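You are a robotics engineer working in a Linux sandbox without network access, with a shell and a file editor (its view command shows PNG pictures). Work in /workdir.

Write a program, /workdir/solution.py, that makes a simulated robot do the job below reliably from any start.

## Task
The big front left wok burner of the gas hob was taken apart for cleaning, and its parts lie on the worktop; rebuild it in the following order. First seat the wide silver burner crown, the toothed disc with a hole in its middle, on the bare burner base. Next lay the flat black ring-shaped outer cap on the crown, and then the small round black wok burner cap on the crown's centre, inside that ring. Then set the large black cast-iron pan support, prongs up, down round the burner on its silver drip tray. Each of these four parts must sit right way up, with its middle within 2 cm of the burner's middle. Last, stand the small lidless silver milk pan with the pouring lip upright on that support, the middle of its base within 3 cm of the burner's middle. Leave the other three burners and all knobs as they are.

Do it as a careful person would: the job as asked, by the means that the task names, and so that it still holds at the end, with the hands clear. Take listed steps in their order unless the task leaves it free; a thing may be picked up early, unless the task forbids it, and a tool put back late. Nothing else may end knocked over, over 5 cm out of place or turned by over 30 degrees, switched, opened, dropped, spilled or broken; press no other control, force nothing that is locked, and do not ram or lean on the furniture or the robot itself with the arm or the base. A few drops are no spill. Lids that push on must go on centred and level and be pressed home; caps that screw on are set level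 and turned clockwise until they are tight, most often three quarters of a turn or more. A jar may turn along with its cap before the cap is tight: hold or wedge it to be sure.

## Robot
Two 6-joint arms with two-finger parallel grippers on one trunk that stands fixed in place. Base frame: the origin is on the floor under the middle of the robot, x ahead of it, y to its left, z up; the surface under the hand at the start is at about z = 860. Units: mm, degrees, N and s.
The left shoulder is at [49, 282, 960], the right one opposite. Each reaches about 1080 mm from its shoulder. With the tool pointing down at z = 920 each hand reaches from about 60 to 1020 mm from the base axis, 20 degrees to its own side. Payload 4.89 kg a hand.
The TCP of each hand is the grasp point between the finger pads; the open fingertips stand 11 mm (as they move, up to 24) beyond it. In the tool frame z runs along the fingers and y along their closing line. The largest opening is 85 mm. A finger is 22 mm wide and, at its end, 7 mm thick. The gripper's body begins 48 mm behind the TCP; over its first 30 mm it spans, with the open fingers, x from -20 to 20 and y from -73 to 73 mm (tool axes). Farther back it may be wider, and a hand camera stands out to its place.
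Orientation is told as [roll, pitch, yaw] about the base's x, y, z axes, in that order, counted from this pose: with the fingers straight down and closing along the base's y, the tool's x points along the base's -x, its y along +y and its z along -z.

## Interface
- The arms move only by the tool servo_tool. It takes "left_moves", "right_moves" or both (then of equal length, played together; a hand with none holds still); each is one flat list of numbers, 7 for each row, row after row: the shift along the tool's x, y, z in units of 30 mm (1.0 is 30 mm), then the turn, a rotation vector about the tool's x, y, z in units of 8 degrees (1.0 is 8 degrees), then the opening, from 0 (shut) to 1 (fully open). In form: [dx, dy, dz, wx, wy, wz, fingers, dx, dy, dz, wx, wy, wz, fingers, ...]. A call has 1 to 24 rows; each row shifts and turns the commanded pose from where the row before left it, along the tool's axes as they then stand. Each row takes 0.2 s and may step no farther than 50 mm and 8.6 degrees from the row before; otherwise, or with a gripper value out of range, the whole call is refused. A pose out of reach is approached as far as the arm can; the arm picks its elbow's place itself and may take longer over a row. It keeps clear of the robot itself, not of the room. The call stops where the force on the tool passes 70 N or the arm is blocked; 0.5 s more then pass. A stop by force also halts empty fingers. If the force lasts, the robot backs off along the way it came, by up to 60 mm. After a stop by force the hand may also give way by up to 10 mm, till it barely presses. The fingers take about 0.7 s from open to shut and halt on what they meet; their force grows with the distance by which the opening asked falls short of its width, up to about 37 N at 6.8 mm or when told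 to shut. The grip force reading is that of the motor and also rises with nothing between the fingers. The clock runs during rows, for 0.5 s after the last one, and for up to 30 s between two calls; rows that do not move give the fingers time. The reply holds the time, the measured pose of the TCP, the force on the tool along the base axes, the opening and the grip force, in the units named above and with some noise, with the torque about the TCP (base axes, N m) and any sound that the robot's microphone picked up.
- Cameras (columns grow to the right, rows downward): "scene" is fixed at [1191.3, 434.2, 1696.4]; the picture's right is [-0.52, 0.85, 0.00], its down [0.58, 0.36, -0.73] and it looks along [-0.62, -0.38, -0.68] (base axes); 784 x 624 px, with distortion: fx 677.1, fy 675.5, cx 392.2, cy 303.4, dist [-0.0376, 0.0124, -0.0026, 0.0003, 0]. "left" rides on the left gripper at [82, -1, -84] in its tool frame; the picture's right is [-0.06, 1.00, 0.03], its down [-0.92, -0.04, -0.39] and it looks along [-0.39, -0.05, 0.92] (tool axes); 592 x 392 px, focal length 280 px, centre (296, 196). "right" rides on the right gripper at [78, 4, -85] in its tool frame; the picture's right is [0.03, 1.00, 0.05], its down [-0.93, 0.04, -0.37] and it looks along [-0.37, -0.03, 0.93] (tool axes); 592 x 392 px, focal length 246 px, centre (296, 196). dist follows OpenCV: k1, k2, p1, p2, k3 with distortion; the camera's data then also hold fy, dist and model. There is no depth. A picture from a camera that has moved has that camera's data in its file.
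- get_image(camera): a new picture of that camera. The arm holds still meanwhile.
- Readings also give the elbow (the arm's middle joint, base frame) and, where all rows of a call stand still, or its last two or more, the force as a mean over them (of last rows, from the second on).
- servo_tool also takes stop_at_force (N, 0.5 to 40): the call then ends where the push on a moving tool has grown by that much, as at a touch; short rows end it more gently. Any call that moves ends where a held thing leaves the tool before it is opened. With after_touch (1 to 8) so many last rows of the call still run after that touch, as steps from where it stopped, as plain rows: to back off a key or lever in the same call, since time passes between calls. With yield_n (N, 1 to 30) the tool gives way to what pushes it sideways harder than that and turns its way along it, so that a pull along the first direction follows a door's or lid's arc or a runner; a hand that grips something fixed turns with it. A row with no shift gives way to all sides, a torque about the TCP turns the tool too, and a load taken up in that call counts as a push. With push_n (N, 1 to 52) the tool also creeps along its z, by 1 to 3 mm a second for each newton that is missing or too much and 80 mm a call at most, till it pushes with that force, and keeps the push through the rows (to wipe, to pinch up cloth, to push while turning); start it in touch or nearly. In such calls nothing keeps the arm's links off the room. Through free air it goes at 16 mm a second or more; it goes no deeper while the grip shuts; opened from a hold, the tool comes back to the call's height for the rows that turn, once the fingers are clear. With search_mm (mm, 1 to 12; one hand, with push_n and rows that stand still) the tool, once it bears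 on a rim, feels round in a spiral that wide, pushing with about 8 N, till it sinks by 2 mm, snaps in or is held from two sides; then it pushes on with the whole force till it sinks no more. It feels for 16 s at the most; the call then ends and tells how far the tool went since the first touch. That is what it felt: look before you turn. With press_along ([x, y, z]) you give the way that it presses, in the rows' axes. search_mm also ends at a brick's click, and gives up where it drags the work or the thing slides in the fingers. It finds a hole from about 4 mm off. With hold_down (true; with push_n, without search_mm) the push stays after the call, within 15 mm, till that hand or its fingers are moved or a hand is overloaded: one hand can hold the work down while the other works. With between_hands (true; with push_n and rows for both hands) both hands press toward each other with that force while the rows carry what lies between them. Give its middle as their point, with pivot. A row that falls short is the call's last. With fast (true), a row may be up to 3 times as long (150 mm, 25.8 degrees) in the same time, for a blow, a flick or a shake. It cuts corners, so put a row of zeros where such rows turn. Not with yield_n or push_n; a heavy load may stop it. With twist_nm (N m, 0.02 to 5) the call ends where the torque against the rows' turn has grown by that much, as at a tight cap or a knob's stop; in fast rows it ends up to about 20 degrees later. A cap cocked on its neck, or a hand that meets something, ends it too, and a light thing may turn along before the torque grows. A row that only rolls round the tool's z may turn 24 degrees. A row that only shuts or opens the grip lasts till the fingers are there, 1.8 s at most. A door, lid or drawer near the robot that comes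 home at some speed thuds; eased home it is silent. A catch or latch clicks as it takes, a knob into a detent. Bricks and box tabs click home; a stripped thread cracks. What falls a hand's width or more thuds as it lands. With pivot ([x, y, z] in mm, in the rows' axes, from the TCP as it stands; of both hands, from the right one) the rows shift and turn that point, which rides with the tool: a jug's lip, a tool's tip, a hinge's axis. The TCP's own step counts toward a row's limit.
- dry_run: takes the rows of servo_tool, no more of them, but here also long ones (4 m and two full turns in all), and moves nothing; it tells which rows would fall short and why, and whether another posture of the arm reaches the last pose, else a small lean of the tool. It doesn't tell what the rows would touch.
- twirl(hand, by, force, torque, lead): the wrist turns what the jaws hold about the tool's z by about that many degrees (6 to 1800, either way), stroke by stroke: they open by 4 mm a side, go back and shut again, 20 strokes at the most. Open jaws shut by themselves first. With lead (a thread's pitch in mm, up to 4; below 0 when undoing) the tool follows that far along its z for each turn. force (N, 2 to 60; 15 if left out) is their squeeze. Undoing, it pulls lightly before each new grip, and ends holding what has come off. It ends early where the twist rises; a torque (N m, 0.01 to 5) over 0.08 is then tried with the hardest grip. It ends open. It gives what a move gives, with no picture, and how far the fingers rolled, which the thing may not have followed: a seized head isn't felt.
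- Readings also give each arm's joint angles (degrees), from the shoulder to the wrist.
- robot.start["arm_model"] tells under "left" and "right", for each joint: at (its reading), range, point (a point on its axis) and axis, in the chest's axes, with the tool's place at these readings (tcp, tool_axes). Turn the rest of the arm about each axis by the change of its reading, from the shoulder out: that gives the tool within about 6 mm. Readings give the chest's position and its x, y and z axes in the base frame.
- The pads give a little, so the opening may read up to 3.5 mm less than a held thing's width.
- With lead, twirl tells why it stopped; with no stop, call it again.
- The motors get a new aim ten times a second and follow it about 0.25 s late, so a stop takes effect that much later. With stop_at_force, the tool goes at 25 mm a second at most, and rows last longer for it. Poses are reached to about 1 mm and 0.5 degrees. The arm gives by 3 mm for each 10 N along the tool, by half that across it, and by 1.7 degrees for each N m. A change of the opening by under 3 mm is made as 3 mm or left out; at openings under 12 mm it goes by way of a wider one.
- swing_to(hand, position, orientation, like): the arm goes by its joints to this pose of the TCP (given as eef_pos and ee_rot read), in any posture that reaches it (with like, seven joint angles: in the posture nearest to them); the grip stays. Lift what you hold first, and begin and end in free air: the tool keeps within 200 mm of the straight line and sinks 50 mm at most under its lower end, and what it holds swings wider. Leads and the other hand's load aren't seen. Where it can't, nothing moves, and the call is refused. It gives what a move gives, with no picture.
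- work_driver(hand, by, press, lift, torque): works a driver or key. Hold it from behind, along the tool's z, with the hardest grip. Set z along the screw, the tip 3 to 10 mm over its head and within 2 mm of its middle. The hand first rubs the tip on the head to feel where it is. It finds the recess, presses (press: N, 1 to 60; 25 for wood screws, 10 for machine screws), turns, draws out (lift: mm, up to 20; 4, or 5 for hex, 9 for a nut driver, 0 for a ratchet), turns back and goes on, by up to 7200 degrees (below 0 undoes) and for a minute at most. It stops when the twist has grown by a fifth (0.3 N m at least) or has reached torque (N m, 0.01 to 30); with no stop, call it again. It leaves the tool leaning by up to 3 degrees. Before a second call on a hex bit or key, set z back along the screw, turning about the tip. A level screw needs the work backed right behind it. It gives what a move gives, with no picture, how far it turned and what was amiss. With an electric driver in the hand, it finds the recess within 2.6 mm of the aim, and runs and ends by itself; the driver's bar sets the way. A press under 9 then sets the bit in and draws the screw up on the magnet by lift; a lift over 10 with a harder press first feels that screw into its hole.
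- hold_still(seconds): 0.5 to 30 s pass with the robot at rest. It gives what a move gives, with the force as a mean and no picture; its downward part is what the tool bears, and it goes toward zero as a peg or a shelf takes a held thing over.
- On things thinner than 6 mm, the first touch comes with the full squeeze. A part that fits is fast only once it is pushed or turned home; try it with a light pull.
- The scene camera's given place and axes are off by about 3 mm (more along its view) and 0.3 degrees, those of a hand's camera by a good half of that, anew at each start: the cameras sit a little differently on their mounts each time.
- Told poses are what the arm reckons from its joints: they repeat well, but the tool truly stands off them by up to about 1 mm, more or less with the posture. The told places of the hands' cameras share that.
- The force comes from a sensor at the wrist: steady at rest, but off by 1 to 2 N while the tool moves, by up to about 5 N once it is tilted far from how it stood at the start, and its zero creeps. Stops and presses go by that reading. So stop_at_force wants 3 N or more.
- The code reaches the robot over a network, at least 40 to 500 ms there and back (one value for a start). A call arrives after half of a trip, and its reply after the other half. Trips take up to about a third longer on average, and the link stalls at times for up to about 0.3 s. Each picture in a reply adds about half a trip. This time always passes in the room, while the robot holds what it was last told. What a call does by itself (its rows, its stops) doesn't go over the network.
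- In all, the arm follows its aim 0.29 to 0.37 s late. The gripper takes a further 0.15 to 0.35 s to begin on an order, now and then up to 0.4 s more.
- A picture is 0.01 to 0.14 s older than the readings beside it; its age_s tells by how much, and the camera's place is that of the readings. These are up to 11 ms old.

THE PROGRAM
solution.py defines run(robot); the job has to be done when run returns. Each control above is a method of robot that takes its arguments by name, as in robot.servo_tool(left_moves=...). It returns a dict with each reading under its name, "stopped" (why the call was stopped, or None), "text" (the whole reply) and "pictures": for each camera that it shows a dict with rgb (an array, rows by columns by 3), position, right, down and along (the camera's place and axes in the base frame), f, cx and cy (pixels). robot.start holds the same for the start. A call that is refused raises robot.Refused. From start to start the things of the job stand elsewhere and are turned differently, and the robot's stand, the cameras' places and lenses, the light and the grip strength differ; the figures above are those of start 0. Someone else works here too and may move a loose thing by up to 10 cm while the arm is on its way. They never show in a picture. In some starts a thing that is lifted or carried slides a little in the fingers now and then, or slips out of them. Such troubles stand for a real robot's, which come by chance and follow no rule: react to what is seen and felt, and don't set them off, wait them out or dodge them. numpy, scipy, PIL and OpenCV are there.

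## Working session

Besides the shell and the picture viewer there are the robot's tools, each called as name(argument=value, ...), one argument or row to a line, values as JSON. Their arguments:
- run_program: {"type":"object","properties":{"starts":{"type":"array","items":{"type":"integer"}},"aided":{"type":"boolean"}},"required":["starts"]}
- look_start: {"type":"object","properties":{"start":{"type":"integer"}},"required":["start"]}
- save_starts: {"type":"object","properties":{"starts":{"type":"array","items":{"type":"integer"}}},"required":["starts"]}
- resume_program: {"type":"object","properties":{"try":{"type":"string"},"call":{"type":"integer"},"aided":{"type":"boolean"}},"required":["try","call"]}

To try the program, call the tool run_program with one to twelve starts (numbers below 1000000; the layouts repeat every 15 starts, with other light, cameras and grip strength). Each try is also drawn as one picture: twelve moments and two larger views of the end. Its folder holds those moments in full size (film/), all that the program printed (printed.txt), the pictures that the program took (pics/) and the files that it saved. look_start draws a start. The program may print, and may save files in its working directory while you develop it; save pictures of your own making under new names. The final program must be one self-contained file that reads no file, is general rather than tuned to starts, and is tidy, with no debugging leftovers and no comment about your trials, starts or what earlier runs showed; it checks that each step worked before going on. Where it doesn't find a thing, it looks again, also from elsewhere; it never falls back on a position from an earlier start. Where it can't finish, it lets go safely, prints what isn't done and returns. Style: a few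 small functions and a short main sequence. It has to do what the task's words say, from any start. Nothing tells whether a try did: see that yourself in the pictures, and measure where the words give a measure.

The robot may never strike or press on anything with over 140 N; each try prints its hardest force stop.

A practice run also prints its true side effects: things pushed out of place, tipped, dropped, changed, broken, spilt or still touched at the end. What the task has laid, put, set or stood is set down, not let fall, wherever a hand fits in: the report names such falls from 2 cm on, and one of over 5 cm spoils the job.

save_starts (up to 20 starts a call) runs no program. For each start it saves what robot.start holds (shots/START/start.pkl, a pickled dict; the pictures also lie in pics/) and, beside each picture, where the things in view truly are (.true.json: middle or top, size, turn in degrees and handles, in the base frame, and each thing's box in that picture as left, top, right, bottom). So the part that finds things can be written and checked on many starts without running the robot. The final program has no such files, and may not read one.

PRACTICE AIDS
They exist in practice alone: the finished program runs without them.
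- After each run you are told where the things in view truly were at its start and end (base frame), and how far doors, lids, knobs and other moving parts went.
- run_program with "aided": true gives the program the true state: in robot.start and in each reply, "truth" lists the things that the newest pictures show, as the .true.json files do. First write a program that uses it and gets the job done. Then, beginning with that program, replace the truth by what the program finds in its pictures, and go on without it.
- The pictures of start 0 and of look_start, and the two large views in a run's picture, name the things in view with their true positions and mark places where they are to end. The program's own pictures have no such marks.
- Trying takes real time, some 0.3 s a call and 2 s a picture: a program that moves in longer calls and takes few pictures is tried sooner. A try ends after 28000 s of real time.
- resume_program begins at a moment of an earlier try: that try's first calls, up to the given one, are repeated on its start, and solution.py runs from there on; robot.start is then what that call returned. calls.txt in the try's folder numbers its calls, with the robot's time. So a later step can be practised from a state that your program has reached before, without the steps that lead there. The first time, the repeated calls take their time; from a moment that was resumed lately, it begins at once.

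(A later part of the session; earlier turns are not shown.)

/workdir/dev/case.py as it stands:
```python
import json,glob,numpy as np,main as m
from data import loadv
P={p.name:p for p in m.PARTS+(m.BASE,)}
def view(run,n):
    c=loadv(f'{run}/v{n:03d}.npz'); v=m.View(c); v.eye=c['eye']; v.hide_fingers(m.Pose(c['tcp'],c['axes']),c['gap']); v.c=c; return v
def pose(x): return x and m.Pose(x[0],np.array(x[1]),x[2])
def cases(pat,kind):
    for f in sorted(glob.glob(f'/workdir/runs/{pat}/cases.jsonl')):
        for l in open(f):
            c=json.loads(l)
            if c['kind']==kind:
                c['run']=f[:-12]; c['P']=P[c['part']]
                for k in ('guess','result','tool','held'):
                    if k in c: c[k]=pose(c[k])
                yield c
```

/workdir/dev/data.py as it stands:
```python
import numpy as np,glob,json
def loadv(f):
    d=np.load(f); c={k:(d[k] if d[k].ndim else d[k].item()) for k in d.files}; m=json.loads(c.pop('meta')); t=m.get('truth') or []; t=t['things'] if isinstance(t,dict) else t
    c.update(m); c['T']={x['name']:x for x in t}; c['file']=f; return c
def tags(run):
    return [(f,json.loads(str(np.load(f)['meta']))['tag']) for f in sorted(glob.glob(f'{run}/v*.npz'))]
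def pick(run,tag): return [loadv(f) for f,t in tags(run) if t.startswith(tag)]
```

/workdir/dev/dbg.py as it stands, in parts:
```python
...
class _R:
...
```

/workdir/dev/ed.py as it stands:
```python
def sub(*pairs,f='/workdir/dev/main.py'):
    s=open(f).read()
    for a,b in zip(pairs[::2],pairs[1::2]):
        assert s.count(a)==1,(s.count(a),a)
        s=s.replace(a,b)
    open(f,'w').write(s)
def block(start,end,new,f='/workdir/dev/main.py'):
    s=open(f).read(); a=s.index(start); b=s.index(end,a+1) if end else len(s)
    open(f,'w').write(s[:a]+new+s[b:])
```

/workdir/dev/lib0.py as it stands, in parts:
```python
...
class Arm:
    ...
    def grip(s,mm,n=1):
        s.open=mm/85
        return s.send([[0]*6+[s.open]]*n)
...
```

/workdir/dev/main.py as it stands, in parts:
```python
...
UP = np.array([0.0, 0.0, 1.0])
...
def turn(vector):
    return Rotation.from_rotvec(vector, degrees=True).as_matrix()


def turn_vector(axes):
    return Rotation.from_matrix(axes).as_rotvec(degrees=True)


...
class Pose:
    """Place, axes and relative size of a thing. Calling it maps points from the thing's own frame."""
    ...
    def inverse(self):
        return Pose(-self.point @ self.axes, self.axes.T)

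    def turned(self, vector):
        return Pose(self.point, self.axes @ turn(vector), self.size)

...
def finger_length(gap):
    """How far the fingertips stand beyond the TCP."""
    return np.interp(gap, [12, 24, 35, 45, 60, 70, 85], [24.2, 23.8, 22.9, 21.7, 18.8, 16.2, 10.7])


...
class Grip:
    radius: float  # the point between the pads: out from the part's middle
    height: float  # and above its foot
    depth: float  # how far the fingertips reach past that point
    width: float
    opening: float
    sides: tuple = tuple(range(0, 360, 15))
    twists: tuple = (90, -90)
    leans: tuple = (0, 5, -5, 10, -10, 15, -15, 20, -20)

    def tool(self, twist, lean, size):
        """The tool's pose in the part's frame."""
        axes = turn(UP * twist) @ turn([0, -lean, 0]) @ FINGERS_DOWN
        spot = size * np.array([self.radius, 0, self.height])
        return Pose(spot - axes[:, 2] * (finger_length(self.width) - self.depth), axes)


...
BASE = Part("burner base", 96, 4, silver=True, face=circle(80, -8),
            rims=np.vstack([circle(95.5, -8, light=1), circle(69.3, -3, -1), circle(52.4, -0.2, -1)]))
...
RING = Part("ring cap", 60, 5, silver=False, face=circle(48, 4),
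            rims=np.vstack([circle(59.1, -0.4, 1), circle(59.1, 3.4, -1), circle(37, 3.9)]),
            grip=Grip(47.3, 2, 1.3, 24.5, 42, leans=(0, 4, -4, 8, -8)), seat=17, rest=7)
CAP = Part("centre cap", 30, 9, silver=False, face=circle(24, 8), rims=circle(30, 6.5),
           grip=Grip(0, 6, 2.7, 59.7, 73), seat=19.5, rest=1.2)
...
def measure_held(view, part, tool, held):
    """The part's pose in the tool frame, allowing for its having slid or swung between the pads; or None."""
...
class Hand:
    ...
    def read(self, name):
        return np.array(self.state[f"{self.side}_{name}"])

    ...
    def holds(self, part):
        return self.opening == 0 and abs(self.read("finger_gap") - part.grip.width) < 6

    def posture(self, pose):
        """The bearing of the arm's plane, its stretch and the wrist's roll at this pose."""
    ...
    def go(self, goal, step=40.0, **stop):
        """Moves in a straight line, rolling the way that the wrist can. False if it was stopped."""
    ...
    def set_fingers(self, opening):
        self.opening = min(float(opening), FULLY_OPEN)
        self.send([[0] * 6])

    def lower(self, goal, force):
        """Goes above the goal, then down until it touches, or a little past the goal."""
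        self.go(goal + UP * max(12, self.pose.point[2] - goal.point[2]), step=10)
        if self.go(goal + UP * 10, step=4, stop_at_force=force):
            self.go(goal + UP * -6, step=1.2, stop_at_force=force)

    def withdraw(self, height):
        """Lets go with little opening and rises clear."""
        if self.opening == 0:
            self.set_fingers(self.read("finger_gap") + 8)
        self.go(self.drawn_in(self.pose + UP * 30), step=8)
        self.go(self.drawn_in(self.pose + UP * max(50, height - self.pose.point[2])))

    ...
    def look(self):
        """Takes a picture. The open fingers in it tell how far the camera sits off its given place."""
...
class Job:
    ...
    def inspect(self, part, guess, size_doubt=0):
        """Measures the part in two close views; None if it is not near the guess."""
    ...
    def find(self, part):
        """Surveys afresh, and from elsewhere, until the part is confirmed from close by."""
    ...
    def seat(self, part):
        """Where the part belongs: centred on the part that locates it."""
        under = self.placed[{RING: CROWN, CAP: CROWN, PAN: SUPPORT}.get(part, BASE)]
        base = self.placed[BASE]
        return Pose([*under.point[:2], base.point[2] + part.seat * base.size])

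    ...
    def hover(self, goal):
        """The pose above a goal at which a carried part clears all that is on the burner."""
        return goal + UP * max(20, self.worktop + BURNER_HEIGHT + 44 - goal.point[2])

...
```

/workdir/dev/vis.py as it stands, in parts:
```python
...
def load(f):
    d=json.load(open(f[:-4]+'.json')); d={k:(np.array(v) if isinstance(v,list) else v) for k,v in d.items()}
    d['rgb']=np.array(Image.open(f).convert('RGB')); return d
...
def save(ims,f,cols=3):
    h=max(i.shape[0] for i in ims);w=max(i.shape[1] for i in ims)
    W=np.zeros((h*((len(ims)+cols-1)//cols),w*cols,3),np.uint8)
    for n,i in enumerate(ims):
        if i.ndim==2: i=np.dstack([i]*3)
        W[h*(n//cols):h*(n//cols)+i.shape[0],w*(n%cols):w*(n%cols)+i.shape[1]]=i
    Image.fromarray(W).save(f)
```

run_program(
  starts=[33,34,35,37,39,40,42,45],
  aided=true,
)

```text
start 33: the program ran to its end; ended at 283 s after 158 calls; force stops 0; side effects: none; picture: runs/011_start33/film.png
truly, at the start (base frame, mm): wok burner crown middle [591.0, 361.0, 871.0], turned -157.0 degrees; wok burner base top [853.0, 287.0, 927.0], turned -83.0 degrees; ring-shaped outer burner cap middle [621.0, 49.0, 859.0], turned -152.0 degrees; wok burner head top [591.0, 361.0, 877.0], turned -157.0 degrees; wok burner cap middle [439.0, 66.0, 861.0], turned 54.0 degrees; large pan support middle [512.0, 537.0, 885.0], turned 99.0 degrees; wok burner drip tray top [853.0, 287.0, 915.0], turned -83.0 degrees; milk pan middle [565.0, -426.0, 906.0], turned -70.0 degrees; wok burner top [512.0, 537.0, 912.0], turned 100.0 degrees; battery middle [734.0, 469.0, 888.0], turned -112.0 degrees; battery drawer middle [766.0, 289.0, 873.0], slid to 0.0 (shut 0.0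, open 82.0); battery middle [775.0, 580.0, 888.0], turned -88.0 degrees; back right burner knob middle [796.0, -6.0, 936.0], turned to 0.0 degrees (shut 0.0, open 180.0); small burner knob middle [803.0, -66.0, 936.0], turned to 0.0 degrees (shut 0.0, open 180.0); back left burner knob middle [789.0, 55.0, 936.0], turned to 0.0 degrees (shut 0.0, open 180.0); back right burner knob top middle [796.0, -6.0, 923.0], slid to -0.0 (shut 0.0, open 3.0)
truly, at the end (base frame, mm): wok burner crown middle [852.0, 288.0, 941.0], turned 142.0 degrees; ring-shaped outer burner cap middle [851.0, 288.0, 946.0], turned -127.0 degrees; wok burner head top [852.0, 288.0, 947.0], turned 142.0 degrees; large pan support middle [853.0, 286.0, 943.0], turned 55.0 degrees; milk pan middle [823.0, 217.0, 1020.0], turned -110.0 degrees; wok burner top [853.0, 286.0, 970.0], turned 56.0 degrees; measuring jug middle [620.0, -738.0, 929.0], turned -60.0 degrees; sponge middle [410.0, 793.0, 873.0]
truly, parts that move: battery drawer slides from 0 (shut) to 82 (open) mm: 0 at the start, 0 to 0 on the way, 0 at the end; back right burner knob turns from 0 (shut) to 180 (open) degrees: 0 at the start, 0 to 0 on the way, 0 at the end; small burner knob turns from 0 (shut) to 180 (open) degrees: 0 at the start, 0 to 0 on the way, 0 at the end; back left burner knob turns from 0 (shut) to 180 (open) degrees: 0 at the start, 0 to 0 on the way, 0 at the end; back right burner knob top slides from 0 (shut) to 3 (open) mm: -0 at the start, -0 to -0 on the way, -0 at the end; small burner knob top slides from 0 (shut) to 3 (open) mm: -0 at the start, -0 to -0 on the way, -0 at the end; back left burner knob top slides from 0 (shut) to 3 (open) mm: -0 at the start, -0 to -0 on the way, -0 at the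 end; wok burner knob turns from 0 (shut) to 180 (open) degrees: 0 at the start, 0 to 0 on the way, 0 at the end
end 283.2 s, 44 pictures

start 34: the program ran to its end; ended at 397 s after 195 calls; force stops 0; side effects: none; picture: runs/011_start34/film.png
truly, at the start (base frame, mm): wok burner crown middle [517.0, 190.0, 876.0], turned -84.0 degrees; wok burner base top [855.0, 219.0, 931.0], turned -88.0 degrees; ring-shaped outer burner cap middle [573.0, 10.0, 864.0], turned 128.0 degrees; wok burner head top [517.0, 190.0, 881.0], turned -84.0 degrees; wok burner cap middle [439.0, -218.0, 866.0], turned 66.0 degrees; large pan support middle [563.0, 377.0, 889.0], turned -178.0 degrees; wok burner drip tray top [855.0, 219.0, 919.0], turned -88.0 degrees; milk pan middle [498.0, -467.0, 911.0], turned -71.0 degrees; wok burner top [563.0, 377.0, 917.0], turned -177.0 degrees; battery middle [777.0, 394.0, 892.0], turned -74.0 degrees; battery drawer middle [768.0, 229.0, 878.0], slid to 0.0 (shut 0.0, open 82.0); battery middle [733.0, 526.0, 892.0], turned -22.0 degrees; wok burner knob middle [769.0, 54.0, 940.0], turned to 0.0 degrees (shut 0.0, open 180.0); wok burner knob top middle [769.0, 54.0, 927.0], slid to -0.0 (shut 0.0, open 3.0); small burner knob middle [774.0, -129.0, 940.0], turned to 0.0 degrees (shut 0.0, open 180.0); back right burner knob middle [772.0, -68.0, 940.0], turned to 0.0 degrees (shut 0.0, open 180.0)
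truly, at the end (base frame, mm): wok burner base top [855.0, 219.0, 931.0], turned -88.0 degrees; ring-shaped outer burner cap middle [855.0, 217.0, 951.0], turned 102.0 degrees; wok burner head top [856.0, 218.0, 951.0], turned -106.0 degrees; large pan support middle [855.0, 218.0, 947.0], turned 85.0 degrees; milk pan middle [839.0, 145.0, 1024.0], turned -100.0 degrees; wok burner top [855.0, 218.0, 975.0], turned 86.0 degrees; measuring jug middle [508.0, -715.0, 934.0], turned -126.0 degrees
truly, parts that move: battery drawer slides from 0 (shut) to 82 (open) mm: 0 at the start, 0 to 0 on the way, 0 at the end; wok burner knob turns from 0 (shut) to 180 (open) degrees: 0 at the start, 0 to 0 on the way, 0 at the end; wok burner knob top slides from 0 (shut) to 3 (open) mm: -0 at the start, -0 to -0 on the way, -0 at the end; small burner knob turns from 0 (shut) to 180 (open) degrees: 0 at the start, 0 to 0 on the way, 0 at the end; back right burner knob turns from 0 (shut) to 180 (open) degrees: 0 at the start, 0 to 0 on the way, 0 at the end; small burner knob top slides from 0 (shut) to 3 (open) mm: -0 at the start, -0 to -0 on the way, -0 at the end; back right burner knob top slides from 0 (shut) to 3 (open) mm: -0 at the start, -0 to -0 on the way, -0 at the end; back left burner knob turns from 0 (shut) to 180 (open) degrees: 0 at the start, 0 to 0 on the way, 0 at the end
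end 397.1 s, 56 pictures

start 35: the program ran to its end; ended at 344 s after 193 calls; force stops 0; side effects: none; picture: runs/011_start35/film.png
truly, at the start (base frame, mm): wok burner crown middle [541.0, 110.0, 882.0], turned -30.0 degrees; wok burner base top [877.0, 96.0, 937.0], turned -93.0 degrees; ring-shaped outer burner cap middle [565.0, -89.0, 869.0], turned 75.0 degrees; wok burner head top [541.0, 110.0, 887.0], turned -30.0 degrees; wok burner cap middle [592.0, -283.0, 872.0], turned -67.0 degrees; large pan support middle [537.0, 311.0, 895.0], turned 2.0 degrees; wok burner drip tray top [877.0, 96.0, 925.0], turned -93.0 degrees; milk pan middle [457.0, -500.0, 917.0], turned -111.0 degrees; wok burner top [537.0, 311.0, 923.0], turned 3.0 degrees; small burner knob middle [770.0, -244.0, 946.0], turned to 0.0 degrees (shut 0.0, open 180.0); small burner knob top middle [770.0, -244.0, 933.0], slid to -0.0 (shut 0.0, open 3.0); back right burner knob middle [773.0, -183.0, 946.0], turned to 0.0 degrees (shut 0.0, open 180.0); back right burner knob top middle [773.0, -183.0, 933.0], slid to -0.0 (shut 0.0, open 3.0); back left burner knob middle [776.0, -122.0, 946.0], turned to 0.0 degrees (shut 0.0, open 180.0); back left burner knob top middle [776.0, -122.0, 933.0], slid to -0.0 (shut 0.0, open 3.0); battery middle [789.0, 301.0, 898.0], turned -143.0 degrees
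truly, at the end (base frame, mm): wok burner crown middle [877.0, 96.0, 952.0], turned 56.0 degrees; wok burner base top [877.0, 96.0, 937.0], turned -93.0 degrees; ring-shaped outer burner cap middle [876.0, 95.0, 957.0], turned 50.0 degrees; wok burner head top [877.0, 96.0, 957.0], turned 56.0 degrees; large pan support middle [877.0, 96.0, 953.0], turned -35.0 degrees; milk pan middle [860.0, 24.0, 1030.0], turned -100.0 degrees; wok burner top [877.0, 96.0, 981.0], turned -34.0 degrees; sponge middle [495.0, 621.0, 884.0]; measuring jug middle [455.0, -801.0, 940.0], turned -127.0 degrees
truly, parts that move: small burner knob turns from 0 (shut) to 180 (open) degrees: 0 at the start, 0 to 0 on the way, 0 at the end; small burner knob top slides from 0 (shut) to 3 (open) mm: -0 at the start, -0 to -0 on the way, -0 at the end; back right burner knob turns from 0 (shut) to 180 (open) degrees: 0 at the start, 0 to 0 on the way, 0 at the end; back right burner knob top slides from 0 (shut) to 3 (open) mm: -0 at the start, -0 to -0 on the way, -0 at the end; back left burner knob turns from 0 (shut) to 180 (open) degrees: 0 at the start, 0 to 0 on the way, 0 at the end; back left burner knob top slides from 0 (shut) to 3 (open) mm: -0 at the start, -0 to -0 on the way, -0 at the end; wok burner knob turns from 0 (shut) to 180 (open) degrees: 0 at the start, 0 to 0 on the way, 0 at the end; wok burner knob top slides from 0 (shut) to 3 (open) mm: -0 at the start, -0 to -0 on the way, -0 at the end
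end 343.5 s, 52 pictures

start 37: the program ran to its end; ended at 471 s after 258 calls; force stops 0; side effects: none; picture: runs/011_start37/film.png
truly, at the start (base frame, mm): wok burner crown middle [480.0, 138.0, 870.0], turned 126.0 degrees; wok burner base top [867.0, 243.0, 926.0], turned -85.0 degrees; ring-shaped outer burner cap middle [495.0, -23.0, 858.0], turned -68.0 degrees; wok burner head top [480.0, 138.0, 875.0], turned 126.0 degrees; wok burner cap middle [553.0, -149.0, 860.0], turned 149.0 degrees; large pan support middle [560.0, 404.0, 884.0], turned 164.0 degrees; wok burner drip tray top [867.0, 243.0, 914.0], turned -85.0 degrees; milk pan middle [654.0, -437.0, 905.0], turned -70.0 degrees; wok burner top [559.0, 404.0, 912.0], turned 165.0 degrees; battery middle [765.0, 428.0, 886.0], turned -128.0 degrees; battery middle [765.0, 517.0, 886.0], turned -102.0 degrees; battery drawer middle [780.0, 248.0, 872.0], slid to 0.0 (shut 0.0, open 82.0)
truly, at the end (base frame, mm): wok burner crown middle [867.0, 243.0, 940.0], turned 139.0 degrees; ring-shaped outer burner cap middle [868.0, 243.0, 945.0], turned -28.0 degrees; wok burner head top [867.0, 243.0, 945.0], turned 139.0 degrees; large pan support middle [867.0, 243.0, 941.0], turned 145.0 degrees; wok burner drip tray top [867.0, 243.0, 914.0], turned -85.0 degrees; milk pan middle [839.0, 175.0, 1018.0], turned -110.0 degrees; wok burner top [867.0, 243.0, 969.0], turned 146.0 degrees; sponge middle [497.0, 678.0, 872.0]; measuring jug middle [591.0, -749.0, 928.0], turned -119.0 degrees
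truly, parts that move: battery drawer slides from 0 (shut) to 82 (open) mm: 0 at the start, 0 to 0 on the way, 0 at the end; small burner knob turns from 0 (shut) to 180 (open) degrees: 0 at the start, 0 to 0 on the way, 0 at the end; small burner knob top slides from 0 (shut) to 3 (open) mm: -0 at the start, -0 to -0 on the way, -0 at the end; back right burner knob turns from 0 (shut) to 180 (open) degrees: 0 at the start, 0 to 0 on the way, 0 at the end; back right burner knob top slides from 0 (shut) to 3 (open) mm: -0 at the start, -0 to -0 on the way, -0 at the end; back left burner knob turns from 0 (shut) to 180 (open) degrees: 0 at the start, 0 to 0 on the way, 0 at the end; back left burner knob top slides from 0 (shut) to 3 (open) mm: -0 at the start, -0 to -0 on the way, -0 at the end; wok burner knob turns from 0 (shut) to 180 (open) degrees: 0 at the start, 0 to 0 on the way, 0 at the end
end 470.6 s, 74 pictures

start 39: the program ran to its end; ended at 319 s after 168 calls; force stops 0; side effects: none; picture: runs/011_start39/film.png
truly, at the start (base frame, mm): wok burner crown middle [574.0, 144.0, 865.0], turned -1.0 degrees; wok burner base top [904.0, 201.0, 920.0], turned -88.0 degrees; ring-shaped outer burner cap middle [635.0, -60.0, 852.0], turned -64.0 degrees; wok burner head top [574.0, 144.0, 870.0], turned -1.0 degrees; wok burner cap middle [501.0, -354.0, 855.0], turned -69.0 degrees; large pan support middle [507.0, 423.0, 878.0], turned 128.0 degrees; wok burner drip tray top [904.0, 201.0, 908.0], turned -88.0 degrees; milk pan middle [685.0, -491.0, 900.0], turned -75.0 degrees; wok burner top [507.0, 423.0, 906.0], turned 129.0 degrees; small burner knob middle [828.0, -147.0, 929.0], turned to 0.0 degrees (shut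 0.0, open 180.0); small burner knob top middle [828.0, -147.0, 916.0], slid to -0.0 (shut 0.0, open 3.0); back right burner knob middle [825.0, -86.0, 929.0], turned to 0.0 degrees (shut 0.0, open 180.0); back right burner knob top middle [825.0, -86.0, 916.0], slid to -0.0 (shut 0.0, open 3.0); back left burner knob middle [823.0, -25.0, 929.0], turned to 0.0 degrees (shut 0.0, open 180.0); back left burner knob top middle [823.0, -25.0, 916.0], slid to -0.0 (shut 0.0, open 3.0); wok burner knob middle [821.0, 36.0, 929.0], turned to 0.0 degrees (shut 0.0, open 180.0)
truly, at the end (base frame, mm): wok burner crown middle [905.0, 201.0, 935.0], turned 59.0 degrees; ring-shaped outer burner cap middle [905.0, 201.0, 940.0], turned -104.0 degrees; wok burner head top [905.0, 201.0, 940.0], turned 59.0 degrees; large pan support middle [904.0, 201.0, 936.0], turned 155.0 degrees; milk pan middle [875.0, 134.0, 1013.0], turned -111.0 degrees; wok burner top [904.0, 201.0, 964.0], turned 156.0 degrees; measuring jug middle [552.0, -715.0, 923.0], turned -142.0 degrees
truly, parts that move: small burner knob turns from 0 (shut) to 180 (open) degrees: 0 at the start, 0 to 0 on the way, 0 at the end; small burner knob top slides from 0 (shut) to 3 (open) mm: -0 at the start, -0 to -0 on the way, -0 at the end; back right burner knob turns from 0 (shut) to 180 (open) degrees: 0 at the start, 0 to 0 on the way, 0 at the end; back right burner knob top slides from 0 (shut) to 3 (open) mm: -0 at the start, -0 to -0 on the way, -0 at the end; back left burner knob turns from 0 (shut) to 180 (open) degrees: 0 at the start, 0 to 0 on the way, 0 at the end; back left burner knob top slides from 0 (shut) to 3 (open) mm: -0 at the start, -0 to -0 on the way, -0 at the end; wok burner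 knob turns from 0 (shut) to 180 (open) degrees: 0 at the start, 0 to 0 on the way, 0 at the end; battery drawer slides from 0 (shut) to 82 (open) mm: 0 at the start, 0 to 0 on the way, 0 at the end
end 318.8 s, 45 pictures

start 40: the program ran to its end; ended at 564 s after 275 calls; force stops 1, the hardest at 70 N; side effects: none; picture: runs/011_start40/film.png
truly, at the start (base frame, mm): wok burner crown middle [577.0, 17.0, 879.0], turned 112.0 degrees; wok burner base top [909.0, 54.0, 935.0], turned -95.0 degrees; ring-shaped outer burner cap middle [584.0, -138.0, 867.0], turned 96.0 degrees; wok burner head top [577.0, 17.0, 885.0], turned 112.0 degrees; wok burner cap middle [469.0, -322.0, 869.0], turned -156.0 degrees; large pan support middle [658.0, 369.0, 893.0], turned -10.0 degrees; wok burner drip tray top [909.0, 54.0, 923.0], turned -95.0 degrees; milk pan middle [597.0, -529.0, 914.0], turned -80.0 degrees; wok burner top [658.0, 369.0, 920.0], turned -9.0 degrees; small burner knob middle [787.0, -281.0, 944.0], turned to 0.0 degrees (shut 0.0, open 180.0); small burner knob top middle [787.0, -281.0, 931.0], slid to -0.0 (shut 0.0, open 3.0); back right burner knob middle [793.0, -221.0, 944.0], turned to 0.0 degrees (shut 0.0, open 180.0); back right burner knob top middle [793.0, -221.0, 931.0], slid to -0.0 (shut 0.0, open 3.0); back left burner knob middle [798.0, -160.0, 944.0], turned to 0.0 degrees (shut 0.0, open 180.0); back left burner knob top middle [798.0, -160.0, 931.0], slid to -0.0 (shut 0.0, open 3.0); wok burner knob middle [804.0, -100.0, 944.0], turned to 0.0 degrees (shut 0.0, open 180.0)
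truly, at the end (base frame, mm): wok burner crown middle [910.0, 54.0, 949.0], turned 129.0 degrees; wok burner base top [909.0, 54.0, 935.0], turned -95.0 degrees; ring-shaped outer burner cap middle [910.0, 53.0, 954.0], turned 45.0 degrees; wok burner head top [910.0, 54.0, 955.0], turned 129.0 degrees; wok burner cap middle [910.0, 53.0, 959.0], turned -115.0 degrees; large pan support middle [911.0, 54.0, 951.0], turned 35.0 degrees; wok burner drip tray top [909.0, 54.0, 923.0], turned -95.0 degrees; milk pan middle [894.0, -19.0, 1028.0], turned -101.0 degrees; wok burner top [911.0, 54.0, 978.0], turned 36.0 degrees; sponge middle [643.0, 600.0, 881.0]
truly, parts that move: small burner knob turns from 0 (shut) to 180 (open) degrees: 0 at the start, 0 to 0 on the way, 0 at the end; small burner knob top slides from 0 (shut) to 3 (open) mm: -0 at the start, -0 to -0 on the way, -0 at the end; back right burner knob turns from 0 (shut) to 180 (open) degrees: 0 at the start, 0 to 0 on the way, 0 at the end; back right burner knob top slides from 0 (shut) to 3 (open) mm: -0 at the start, -0 to -0 on the way, -0 at the end; back left burner knob turns from 0 (shut) to 180 (open) degrees: 0 at the start, 0 to 0 on the way, 0 at the end; back left burner knob top slides from 0 (shut) to 3 (open) mm: -0 at the start, -0 to -0 on the way, -0 at the end; wok burner knob turns from 0 (shut) to 180 (open) degrees: 0 at the start, 0 to 0 on the way, 0 at the end; wok burner knob top slides from 0 (shut) to 3 (open) mm: -0 at the start, -0 to -0 on the way, -0 at the end
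end 564.0 s, 72 pictures

start 42: the program ran to its end; ended at 362 s after 161 calls; force stops 0; side effects: none; picture: runs/011_start42/film.png
truly, at the start (base frame, mm): wok burner crown middle [536.0, 142.0, 871.0], turned 0.0 degrees; wok burner base top [935.0, 165.0, 926.0], turned -93.0 degrees; ring-shaped outer burner cap middle [638.0, -19.0, 858.0], turned -87.0 degrees; wok burner head top [536.0, 142.0, 876.0], turned 0.0 degrees; wok burner cap middle [553.0, -152.0, 861.0], turned 62.0 degrees; large pan support middle [599.0, 350.0, 884.0], turned 161.0 degrees; wok burner drip tray top [935.0, 165.0, 914.0], turned -93.0 degrees; milk pan middle [552.0, -410.0, 906.0], turned -85.0 degrees; wok burner top [599.0, 350.0, 912.0], turned 162.0 degrees; small burner knob middle [829.0, -175.0, 935.0], turned to 0.0 degrees (shut 0.0, open 180.0); back right burner knob middle [832.0, -114.0, 935.0], turned to 0.0 degrees (shut 0.0, open 180.0); small burner knob top middle [829.0, -175.0, 922.0], slid to -0.0 (shut 0.0, open 3.0); back right burner knob top middle [832.0, -114.0, 922.0], slid to -0.0 (shut 0.0, open 3.0); back left burner knob middle [835.0, -53.0, 935.0], turned to 0.0 degrees (shut 0.0, open 180.0); back left burner knob top middle [835.0, -53.0, 922.0], slid to -0.0 (shut 0.0, open 3.0); battery drawer middle [849.0, 182.0, 873.0], slid to 0.0 (shut 0.0, open 82.0)
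truly, at the end (base frame, mm): wok burner crown middle [935.0, 165.0, 941.0], turned 25.0 degrees; ring-shaped outer burner cap middle [935.0, 165.0, 946.0], turned 13.0 degrees; wok burner head top [935.0, 165.0, 946.0], turned 25.0 degrees; large pan support middle [935.0, 165.0, 942.0], turned -155.0 degrees; milk pan middle [894.0, 101.0, 1019.0], turned -120.0 degrees; wok burner top [935.0, 165.0, 970.0], turned -154.0 degrees; measuring jug middle [505.0, -784.0, 929.0], turned -98.0 degrees; sponge middle [594.0, 709.0, 873.0]
truly, parts that move: small burner knob turns from 0 (shut) to 180 (open) degrees: 0 at the start, 0 to 0 on the way, 0 at the end; back right burner knob turns from 0 (shut) to 180 (open) degrees: 0 at the start, 0 to 0 on the way, 0 at the end; small burner knob top slides from 0 (shut) to 3 (open) mm: -0 at the start, -0 to -0 on the way, -0 at the end; back right burner knob top slides from 0 (shut) to 3 (open) mm: -0 at the start, -0 to -0 on the way, -0 at the end; back left burner knob turns from 0 (shut) to 180 (open) degrees: 0 at the start, 0 to 0 on the way, 0 at the end; back left burner knob top slides from 0 (shut) to 3 (open) mm: -0 at the start, -0 to -0 on the way, -0 at the end; battery drawer slides from 0 (shut) to 82 (open) mm: 0 at the start, 0 to 0 on the way, 0 at the end; wok burner knob turns from 0 (shut) to 180 (open) degrees: 0 at the start, 0 to 0 on the way, 0 at the end
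end 362.1 s, 44 pictures

start 45: the program ran to its end; ended at 485 s after 260 calls; force stops 0; side effects: none; picture: runs/011_start45/film.png
truly, at the start (base frame, mm): wok burner crown middle [454.0, 104.0, 874.0], turned 91.0 degrees; wok burner base top [876.0, 67.0, 930.0], turned -96.0 degrees; ring-shaped outer burner cap middle [581.0, -158.0, 862.0], turned 73.0 degrees; wok burner head top [454.0, 104.0, 880.0], turned 91.0 degrees; wok burner cap middle [418.0, -177.0, 864.0], turned 114.0 degrees; large pan support middle [540.0, 337.0, 888.0], turned -118.0 degrees; wok burner drip tray top [876.0, 67.0, 918.0], turned -96.0 degrees; milk pan middle [462.0, -460.0, 909.0], turned -84.0 degrees; wok burner top [540.0, 337.0, 915.0], turned -117.0 degrees; back right burner knob middle [756.0, -206.0, 939.0], turned to 0.0 degrees (shut 0.0, open 180.0); back left burner knob middle [763.0, -146.0, 939.0], turned to 0.0 degrees (shut 0.0, open 180.0); small burner knob middle [750.0, -267.0, 939.0], turned to 0.0 degrees (shut 0.0, open 180.0); back right burner knob top middle [756.0, -206.0, 926.0], slid to -0.0 (shut 0.0, open 3.0); back left burner knob top middle [763.0, -146.0, 926.0], slid to -0.0 (shut 0.0, open 3.0); small burner knob top middle [750.0, -267.0, 926.0], slid to -0.0 (shut 0.0, open 3.0); wok burner knob middle [769.0, -85.0, 939.0], turned to 0.0 degrees (shut 0.0, open 180.0)
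truly, at the end (base frame, mm): wok burner crown middle [877.0, 67.0, 944.0], turned 174.0 degrees; wok burner base top [876.0, 67.0, 930.0], turned -96.0 degrees; ring-shaped outer burner cap middle [877.0, 66.0, 950.0], turned 143.0 degrees; wok burner head top [877.0, 67.0, 950.0], turned 174.0 degrees; wok burner cap middle [878.0, 68.0, 954.0], turned 101.0 degrees; large pan support middle [877.0, 67.0, 946.0], turned -95.0 degrees; wok burner drip tray top [876.0, 67.0, 918.0], turned -96.0 degrees; milk pan middle [862.0, -6.0, 1023.0], turned -100.0 degrees; wok burner top [877.0, 67.0, 973.0], turned -94.0 degrees; measuring jug middle [386.0, -892.0, 932.0], turned -154.0 degrees
truly, parts that move: back right burner knob turns from 0 (shut) to 180 (open) degrees: 0 at the start, 0 to 0 on the way, 0 at the end; back left burner knob turns from 0 (shut) to 180 (open) degrees: 0 at the start, 0 to 0 on the way, 0 at the end; small burner knob turns from 0 (shut) to 180 (open) degrees: 0 at the start, 0 to 0 on the way, 0 at the end; back right burner knob top slides from 0 (shut) to 3 (open) mm: -0 at the start, -0 to -0 on the way, -0 at the end; back left burner knob top slides from 0 (shut) to 3 (open) mm: -0 at the start, -0 to -0 on the way, -0 at the end; small burner knob top slides from 0 (shut) to 3 (open) mm: -0 at the start, -0 to -0 on the way, -0 at the end; wok burner knob turns from 0 (shut) to 180 (open) degrees: 0 at the start, 0 to 0 on the way, 0 at the end; wok burner knob top slides from 0 (shut) to 3 (open) mm: -0 at the start, -0 to -0 on the way, -0 at the end
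end 485.1 s, 74 pictures
```

```bash
cd /workdir && cp dev/main.py dev/main_v2.py; python dev/dig.py 011; grep -v "as much" runs/011_start40/log.txt | grep -B7 -A7 " stop " | grep -v sighted | sed 's/ size [0-9.]*//; s/  */ /g' | cut -c1-170 | awk '/ stop / && !/left the tool/ {n=NR} {a[NR]=$0} END {for(i=n-7;i<=n+7;i++) print a[i]}'
```

```text
start33 P 0.5 crown | P 0.0 ring | ring | P 2.2 centre | P 0.6 pan | PR -1.7 milk |
start34 P -0.4 crown | P notake MISS(v20 0.28) P -0.2 ring | ring | P 1.0 centre | P 0.0 pan | PR 0.0 milk |
start35 P herr(v14 [ 0.3  0.4 -2.3]) -2.9 crown | P -2.4 ring | ring | Pl10 1.7 NOT([1.5 0.4 1.5] tilt 4.8) Pl10 pre(v31 4.2 0.72) notake NOT([0.6 0.4 2.9] tilt 4.4) Pl10 slid(1,4°) herr(v35 [-2.5 -0.3  0.1]) -0.7 centre | P -1.6 low(v44 0.64) pan | err(v46 [ 0.9 -2.5 -0.3]) PR herr(v50 [-0.7  0.   2.2]) -1.1 milk |
start37 P 0.1 crown | P -0.2 ring | ring | P notake MISS(v27 0.28) P herr(v40 [-0.4 -1.   3.5]) 5.9 1.3 centre | P 0.3 pan | PR SLIP err(v55 [2.6 0.5 0.1]) PR SLIP MISS(v59 0.21) err(v68 [2.3 0.8 0.5]) PR slid(10,4°) herr(v72 [-1.2 -4.7 -1. ]) 2.4 milk |
start39 P 0.5 crown | P 4.8 0.5 ring | ring | Pl5 2.0 centre | P 0.7 pan | PR 0.3 milk |
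start40 Pl15 slid(2,3°) 5.1 1.0 crown | Pl8 slid(7,1°) Pl8 notake Pl8 notake MISS(v28 0.27) Pl8 slid(4,4°) 0.6 ring | ring | Pl15 4.4 4.7 4.7 4.6 2.3 centre | P 1.8 low(v60 0.61) pan | PR SLIP PR slid(4,1°) 2.3 milk |
start42 Pl10 slid(2,3°) 0.0 crown | P pre(v19 2.3 0.95) -0.9 ring | ring | Pl15 pre(v26 2.3 0.97) 0.6 centre | P -0.9 pan | err(v38 [ 2.4 -2.  -0.1]) PR 1.7 err(v43 [-0.3 -2.7 -1.3]) milk |
start45 P slid(3,0°) -1.3 crown | P -0.8 ring | ring | Pl10 notake MISS(v27 0.36) Pl10 SLIP Pl10 4.5 slid(7,1°) SLIP 6.1 low(v46 0.64) centre | P -0.7 pan | err(v55 [ 0.5 -2.2  0.2]) PR SLIP MISS(v59 0.18) PR slid(6,4°) herr(v71 [0.2 3.5 3.2]) slid(16,8°) herr(v72 [-1.7 -4.6 -2.9]) 0.4 milk |
 110 measure v18 ring cap [ 583.5 -137.9 864.8] tilt 0.2 yaw 0 sh 0.96 | TRUE [ 584. -138. 864.9] tilt 0 yaw 96.0
 110 plan ring cap ('left', 'sides 60 90 lean 8 twist -90') goal [909.4 54.1 951.3]
 120 SHORT [ 3.4 1. -0.4]
 121 pre v20 [ 0. -0.5 -0.4] 0.83
 130 slow end - aim [0. 0.1 4.6] F [-0.1 -0.2 0.1]
 133 held v21 [ 578.6 -136.2 865.5] tilt 0.7 yaw 60 slid [ 6.4 -0.5 2.6] [-0.9 1.1 -0.1] sh 0.83 0.85 0.84 0.83 | TRUE [ 579. -136. 865.9] tilt 1 yaw 91.0
 133 take True gap 24.1 N 93.4 off [ 0.5 -0.5 3.8]
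 134 stop row 2 (left hand): the force on the tool passed its limit at 70 [604.5 -96.6 894.8] F [-0.2 -0.1 -0.3] gap 0.0
 151 measure v22 ring cap [ 569.2 -122.3 865.1] tilt 0.5 yaw 60 sh 0.97 | TRUE [ 569. -122. 864.9] tilt 0 yaw 74.0
 151 plan ring cap ('left', 'sides -135 180 lean 8 twist 90') goal [909.4 54.1 951.3]
 162 pre v24 [-0.3 -0.1 0.2] 0.69
 171 slow end - aim [-0.3 -0.4 4.2] F [-0.9 -0.2 -0.1]
 174 take False gap 0.0 N 83.2 off [-0.4 -0.5 4.6]
 178 SHORT [ 0.1 0. -4.1]
 185 SHORT [-3. -1.3 -0.4]
```

```bash
cd /workdir && awk '$1>=128 && $1<=262' runs/011_start40/log.txt | grep -v "sighted\|SHORT\|plan" | sed 's/ size [0-9.]*//; s/(left hand): the force on the tool//; s/  */ /g' | cut -c1-150; grep -h -A2 "take False" runs/010_start2[14]/log.txt runs/011_start34/log.txt | grep -v "SHORT\|^--" | sed 's/  */ /g' | cut -c1-120; grep -h "take True gap 2[2-6]" runs/01[01]*/log.txt | awk '{print $7}' | tr '\n' ' '
```

```text
 130 stop row 11 changed by as much as [604.6 -95.7 888.5] F [-0.1 -0.2 0.1] gap 42.2
 130 slow end - aim [0. 0.1 4.6] F [-0.1 -0.2 0.1]
 133 held v21 [ 578.6 -136.2 865.5] tilt 0.7 yaw 60 slid [ 6.4 -0.5 2.6] [-0.9 1.1 -0.1] sh 0.83 0.85 0.84 0.83 | TRUE [ 579. -136. 865.9] tilt 1 yaw 
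 133 take True gap 24.1 N 93.4 off [ 0.5 -0.5 3.8]
 134 stop row 2 passed its limit at 70 [604.5 -96.6 894.8] F [-0.2 -0.1 -0.3] gap 0.0
 151 measure v22 ring cap [ 569.2 -122.3 865.1] tilt 0.5 yaw 60 sh 0.97 | TRUE [ 569. -122. 864.9] tilt 0 yaw 74.0
 162 pre v24 [-0.3 -0.1 0.2] 0.69
 171 stop row 11 changed by as much as [ 533.1 -153.9 888.9] F [-0.9 -0.2 -0.1] gap 41.9
 171 slow end - aim [-0.3 -0.4 4.2] F [-0.9 -0.2 -0.1]
 174 take False gap 0.0 N 83.2 off [-0.4 -0.5 4.6]
 191 measure v25 ring cap [ 561. -114.9 864.7] tilt 0.2 yaw -135 sh 0.97 | TRUE [ 561. -115. 864.9] tilt 0 yaw 87.0
 202 pre v27 [ 0.2 -0.1 -0.4] 0.85
 210 stop row 7 changed by as much as w [581.4 -72.5 892.6] F [-0.6 -0.1 -0.3] gap 41.9
 210 slow end - aim [-0.7 -0.1 8.9] F [-0.6 -0.1 -0.3]
 211 take False gap 41.9 N 0.0 off [-0.5 -0.2 6.3]
 226 measure v28 ring cap None sh 0.27 | TRUE [561. -51. 864.9] tilt 0 yaw 87.0
 117 take False gap 0.0 N 34.3 off [ 0.5 -0.7 0.2]
 148 sighted v19 ring cap [592. -19. 862.] [591. -21. 861.] [591. -19. 861.]
 128 take False gap 0.0 N 73.7 off [-0.9 -3.3 4.9]
 160 sighted v20 ring cap [615. 17. 848.] [616. 19. 850.] [616. 23. 843.]
 116 take False gap 0.0 N 56.9 off [-0.4 0.1 -1. ]
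 126 measure v20 ring cap None sh 0.28 | TRUE [554. 102. 861.9] tilt 0 yaw 132.0
 156 sighted v22 ring cap [555. 101. 861.] [555. 99. 860.] [556. 102. 860.] [861. -58. 952.]
41.9 41.8 37.6 37.8 91.2 91.4 71.0 70.6 70.9 70.2 60.3 60.9 29.9 29.3 46.7 46.7 21.9 21.6 60.5 60.5 37.0 36.6 81.7 81.4 70.5 70.5 42.6 42.9 71.8 71.7 71.8 72.7 57.5 57.7 93.4 93.8 93.7 93.3 50.1 50.0 42.5 42.9 43.1 
```

```bash
cd /workdir/dev && python - <<'E'
from case import *
from PIL import Image
R='/workdir/runs/011_start40'
ims=[(255*(view(R,n).c['rgb']/255.)**0.6).astype(np.uint8) for n in (20,21)]
Image.fromarray(np.hstack(ims)).save('/tmp/h.png')
E
```

```text
(no output)
```

View /tmp/h.png

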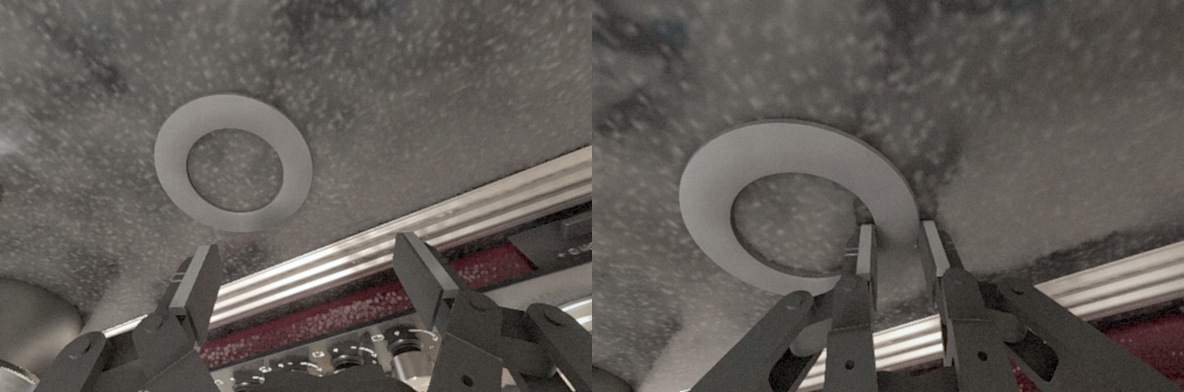

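```bash
cd /workdir/dev && cat > fake.py <<'E'
import pickle,main as m,numpy as np
class R: start=pickle.load(open('/workdir/shots/10/start.pkl','rb'))
def job(b,lug=134):
    j=m.Job(R()); j.placed[m.BASE]=m.Pose(b); j.worktop=b[2]-70; j.placed[m.CROWN]=m.Pose(b,m.turn(m.UP*lug)); return j
E
python - <<'E'
from fake import *
for b in ([909,54,935],[935,165,926],[909,206,920]):
    j=job(b); print(b,j.hands[0].base)
    for h in j.hands[:1]:
      for lean in (0,4,8):
        print(h.side,lean,[round(min(h.posture(j.hover(j.seat(m.RING).turned(m.UP*s))@m.RING.grip.tool(t,l,1))[1] for t in (90,-90) for l in (lean,-lean))) for s in range(90,271,15)])
    print('cap',[round(min(h.posture(j.hover(j.seat(m.CAP).turned(m.UP*s))@m.CAP.grip.tool(90,l,1))[1] for s in range(0,360,10))) for l in (0,5,10,15,20)])
E
grep -n "811\|812" main.py; python -c "
import pickle;print(pickle.load(open('/workdir/shots/10/start.pkl','rb'))['arm_model']['left'])" | cut -c1-900
```

```text
[909, 54, 935] [ 60.2 420.2 959.8]
left 0 [846, 836, 828, 822, 819, 819, 822, 828, 837, 848, 859, 871, 882]
left 4 [828, 820, 815, 814, 816, 816, 814, 816, 821, 829, 839, 851, 864]
left 8 [809, 804, 802, 806, 813, 814, 806, 803, 805, 810, 820, 832, 846]
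cap [863, 838, 814, 791, 768]
[935, 165, 926] [ 60.2 420.2 959.8]
left 0 [836, 825, 816, 809, 804, 803, 805, 810, 817, 827, 838, 850, 862]
left 4 [817, 808, 801, 798, 799, 803, 799, 799, 803, 809, 819, 830, 843]
left 8 [798, 790, 787, 788, 794, 803, 794, 789, 788, 792, 799, 810, 824]
cap [847, 823, 799, 775, 752]
[909, 206, 920] [ 60.2 420.2 959.8]
left 0 [802, 791, 781, 773, 768, 767, 768, 773, 780, 789, 800, 812, 824]
left 4 [782, 773, 766, 762, 762, 766, 763, 763, 766, 772, 781, 792, 805]
left 8 [763, 755, 751, 751, 756, 765, 759, 753, 752, 755, 762, 772, 786]
cap [811, 787, 762, 739, 716]
357:        if not (300 < stretch < 811 and abs(roll) < 160):
363:        while self.posture(pose)[1] > 812:
{'at': [7.41, -1.79, 0.0, 82.96, 81.23, 89.99, 7.41], 'range': [[-170.0, 170.0], [-95.0, 112.0], [0.0, 0.0], [2.0, 164.0], [-66.0, 273.0], [-170.0, 170.0], [-175.0, 175.0]], 'point': [[60.0, 420.0, 0.0], [42.2, 283.2, 0.0], [42.2, 283.2, 0.0], [45.9, 414.8, 424.8], [430.0, 364.8, 485.0], [413.7, 238.9, 485.0], [512.9, 225.9, 385.1]], 'axis': [[0.0, 0.0, -1.0], [0.129, 0.9916, 0.0], [0.0, 0.0, 0.0], [0.129, 0.9916, 0.0], [-0.129, -0.9916, 0.0], [0.9916, -0.129, 0.001], [-0.001, 0.0004, 1.0]], 'slides': [False, False, False, False, False, False, False], 'tcp': [513.1, 225.9, 243.0], 'tool_axes': [[-1.0, 0.0, -0.001], [0.0, 1.0, -0.0004], [0.001, -0.0004, -1.0]]}
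```

```bash
cd /workdir/dev && awk '$2>=100 && $2<=111' ../runs/011_start40/calls.txt | tail -3; python - <<'E'
from ed import *
sub('''        spot = size * np.array([self.radius, 0, self.height])
        return Pose(spot - axes[:, 2] * (finger_length(self.width) - self.depth), axes)''',
'''        pad = [np.clip(lean, -1, 1) * self.corner, 0, finger_length(self.width) - self.depth]
        return Pose(size * np.array([self.radius, 0, self.height]) - axes @ pad, axes)''',
'''    leans: tuple = (0, 5, -5, 10, -10, 15, -15, 20, -20)
''','''    leans: tuple = (0, 5, -5, 10, -10, 15, -15, 20, -20)
    corner: float = 0  # leaning pads hold a thin part this far toward their lower corner
''')
import main as m, dataclasses
g=dataclasses.replace(m.RING.grip,corner=7)
for l in (8,-8,16): print(g.tool(90,l,1)([[11,0,23.8],[-11,0,23.8]]).round(1))
E
cat > t_ring.py <<'E'

def run(robot):
    import dataclasses
    j = Job(_R(robot)); b = np.array([909, 54, 935.]); j.placed[BASE] = Pose(b); j.worktop = 865
    pose = Pose([584, -138, 865]); h = j.hands[0]
    for lean, corner, lift in [(0,0,.3),(0,0,.3),(8,0,-1),(8,6,.3),(8,6,-1),(12,7,.3),(12,7,-1),(16,8,.3),(16,8,-1),(20,8,.3),(20,8,-1),(12,10,-1),(12,4,-1)]:
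        pose = j.inspect(RING, pose) or j.find(RING)
        pose = Pose(pose.point, turn(UP * 60)); g = dataclasses.replace(RING.grip, corner=corner); tool = g.tool(-90, lean, 1); grasp = pose @ tool
        h.go(grasp + UP * 60); h.opening = 42; h.go(grasp + UP * 8, step=10); h.go(grasp + UP * -6, step=1.2, stop_at_force=4)
        z0 = h.pose.point[2]; h.go(h.pose + UP * (1.7 + lift)); z1 = h.pose.point[2]; h.set_fingers(0); z2 = h.pose.point[2]
        f = h.read('ft_force'); gap = h.read('finger_gap')
        ok = h.go(h.pose + UP * 20, step=6) and h.go(h.pose + [0, 60, 20]) and h.go(grasp + UP * 25)
        nom = tool.inverse(); held = ok and measure_held(h.look(), RING, h.pose, nom)
        print(lean, corner, lift, 'z %.1f %.1f %.1f' % (z0 - grasp.point[2], z1 - z0, z2 - z0), 'Fz', f[2], 'gap', gap, h.read('finger_gap'), ok, held and (held.point - nom.point, turn_vector(held.axes @ nom.axes.T)))
        if h.holds(RING): h.lower(grasp, 4)
        h.withdraw(1000)
E
cat main.py dbg.py t_ring.py > ../solution.py
```

```text
54 108.0 s get_image
55 109.8 s servo_tool
56 110.1 s get_image
[[47.3 -3.8  0.1]
 [47.3 18.   3.2]]
[[ 47.3 -18.    3.2]
 [ 47.3   3.8   0.1]]
[[47.3 -3.5 -0.4]
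 [47.3 17.7  5.7]]
```

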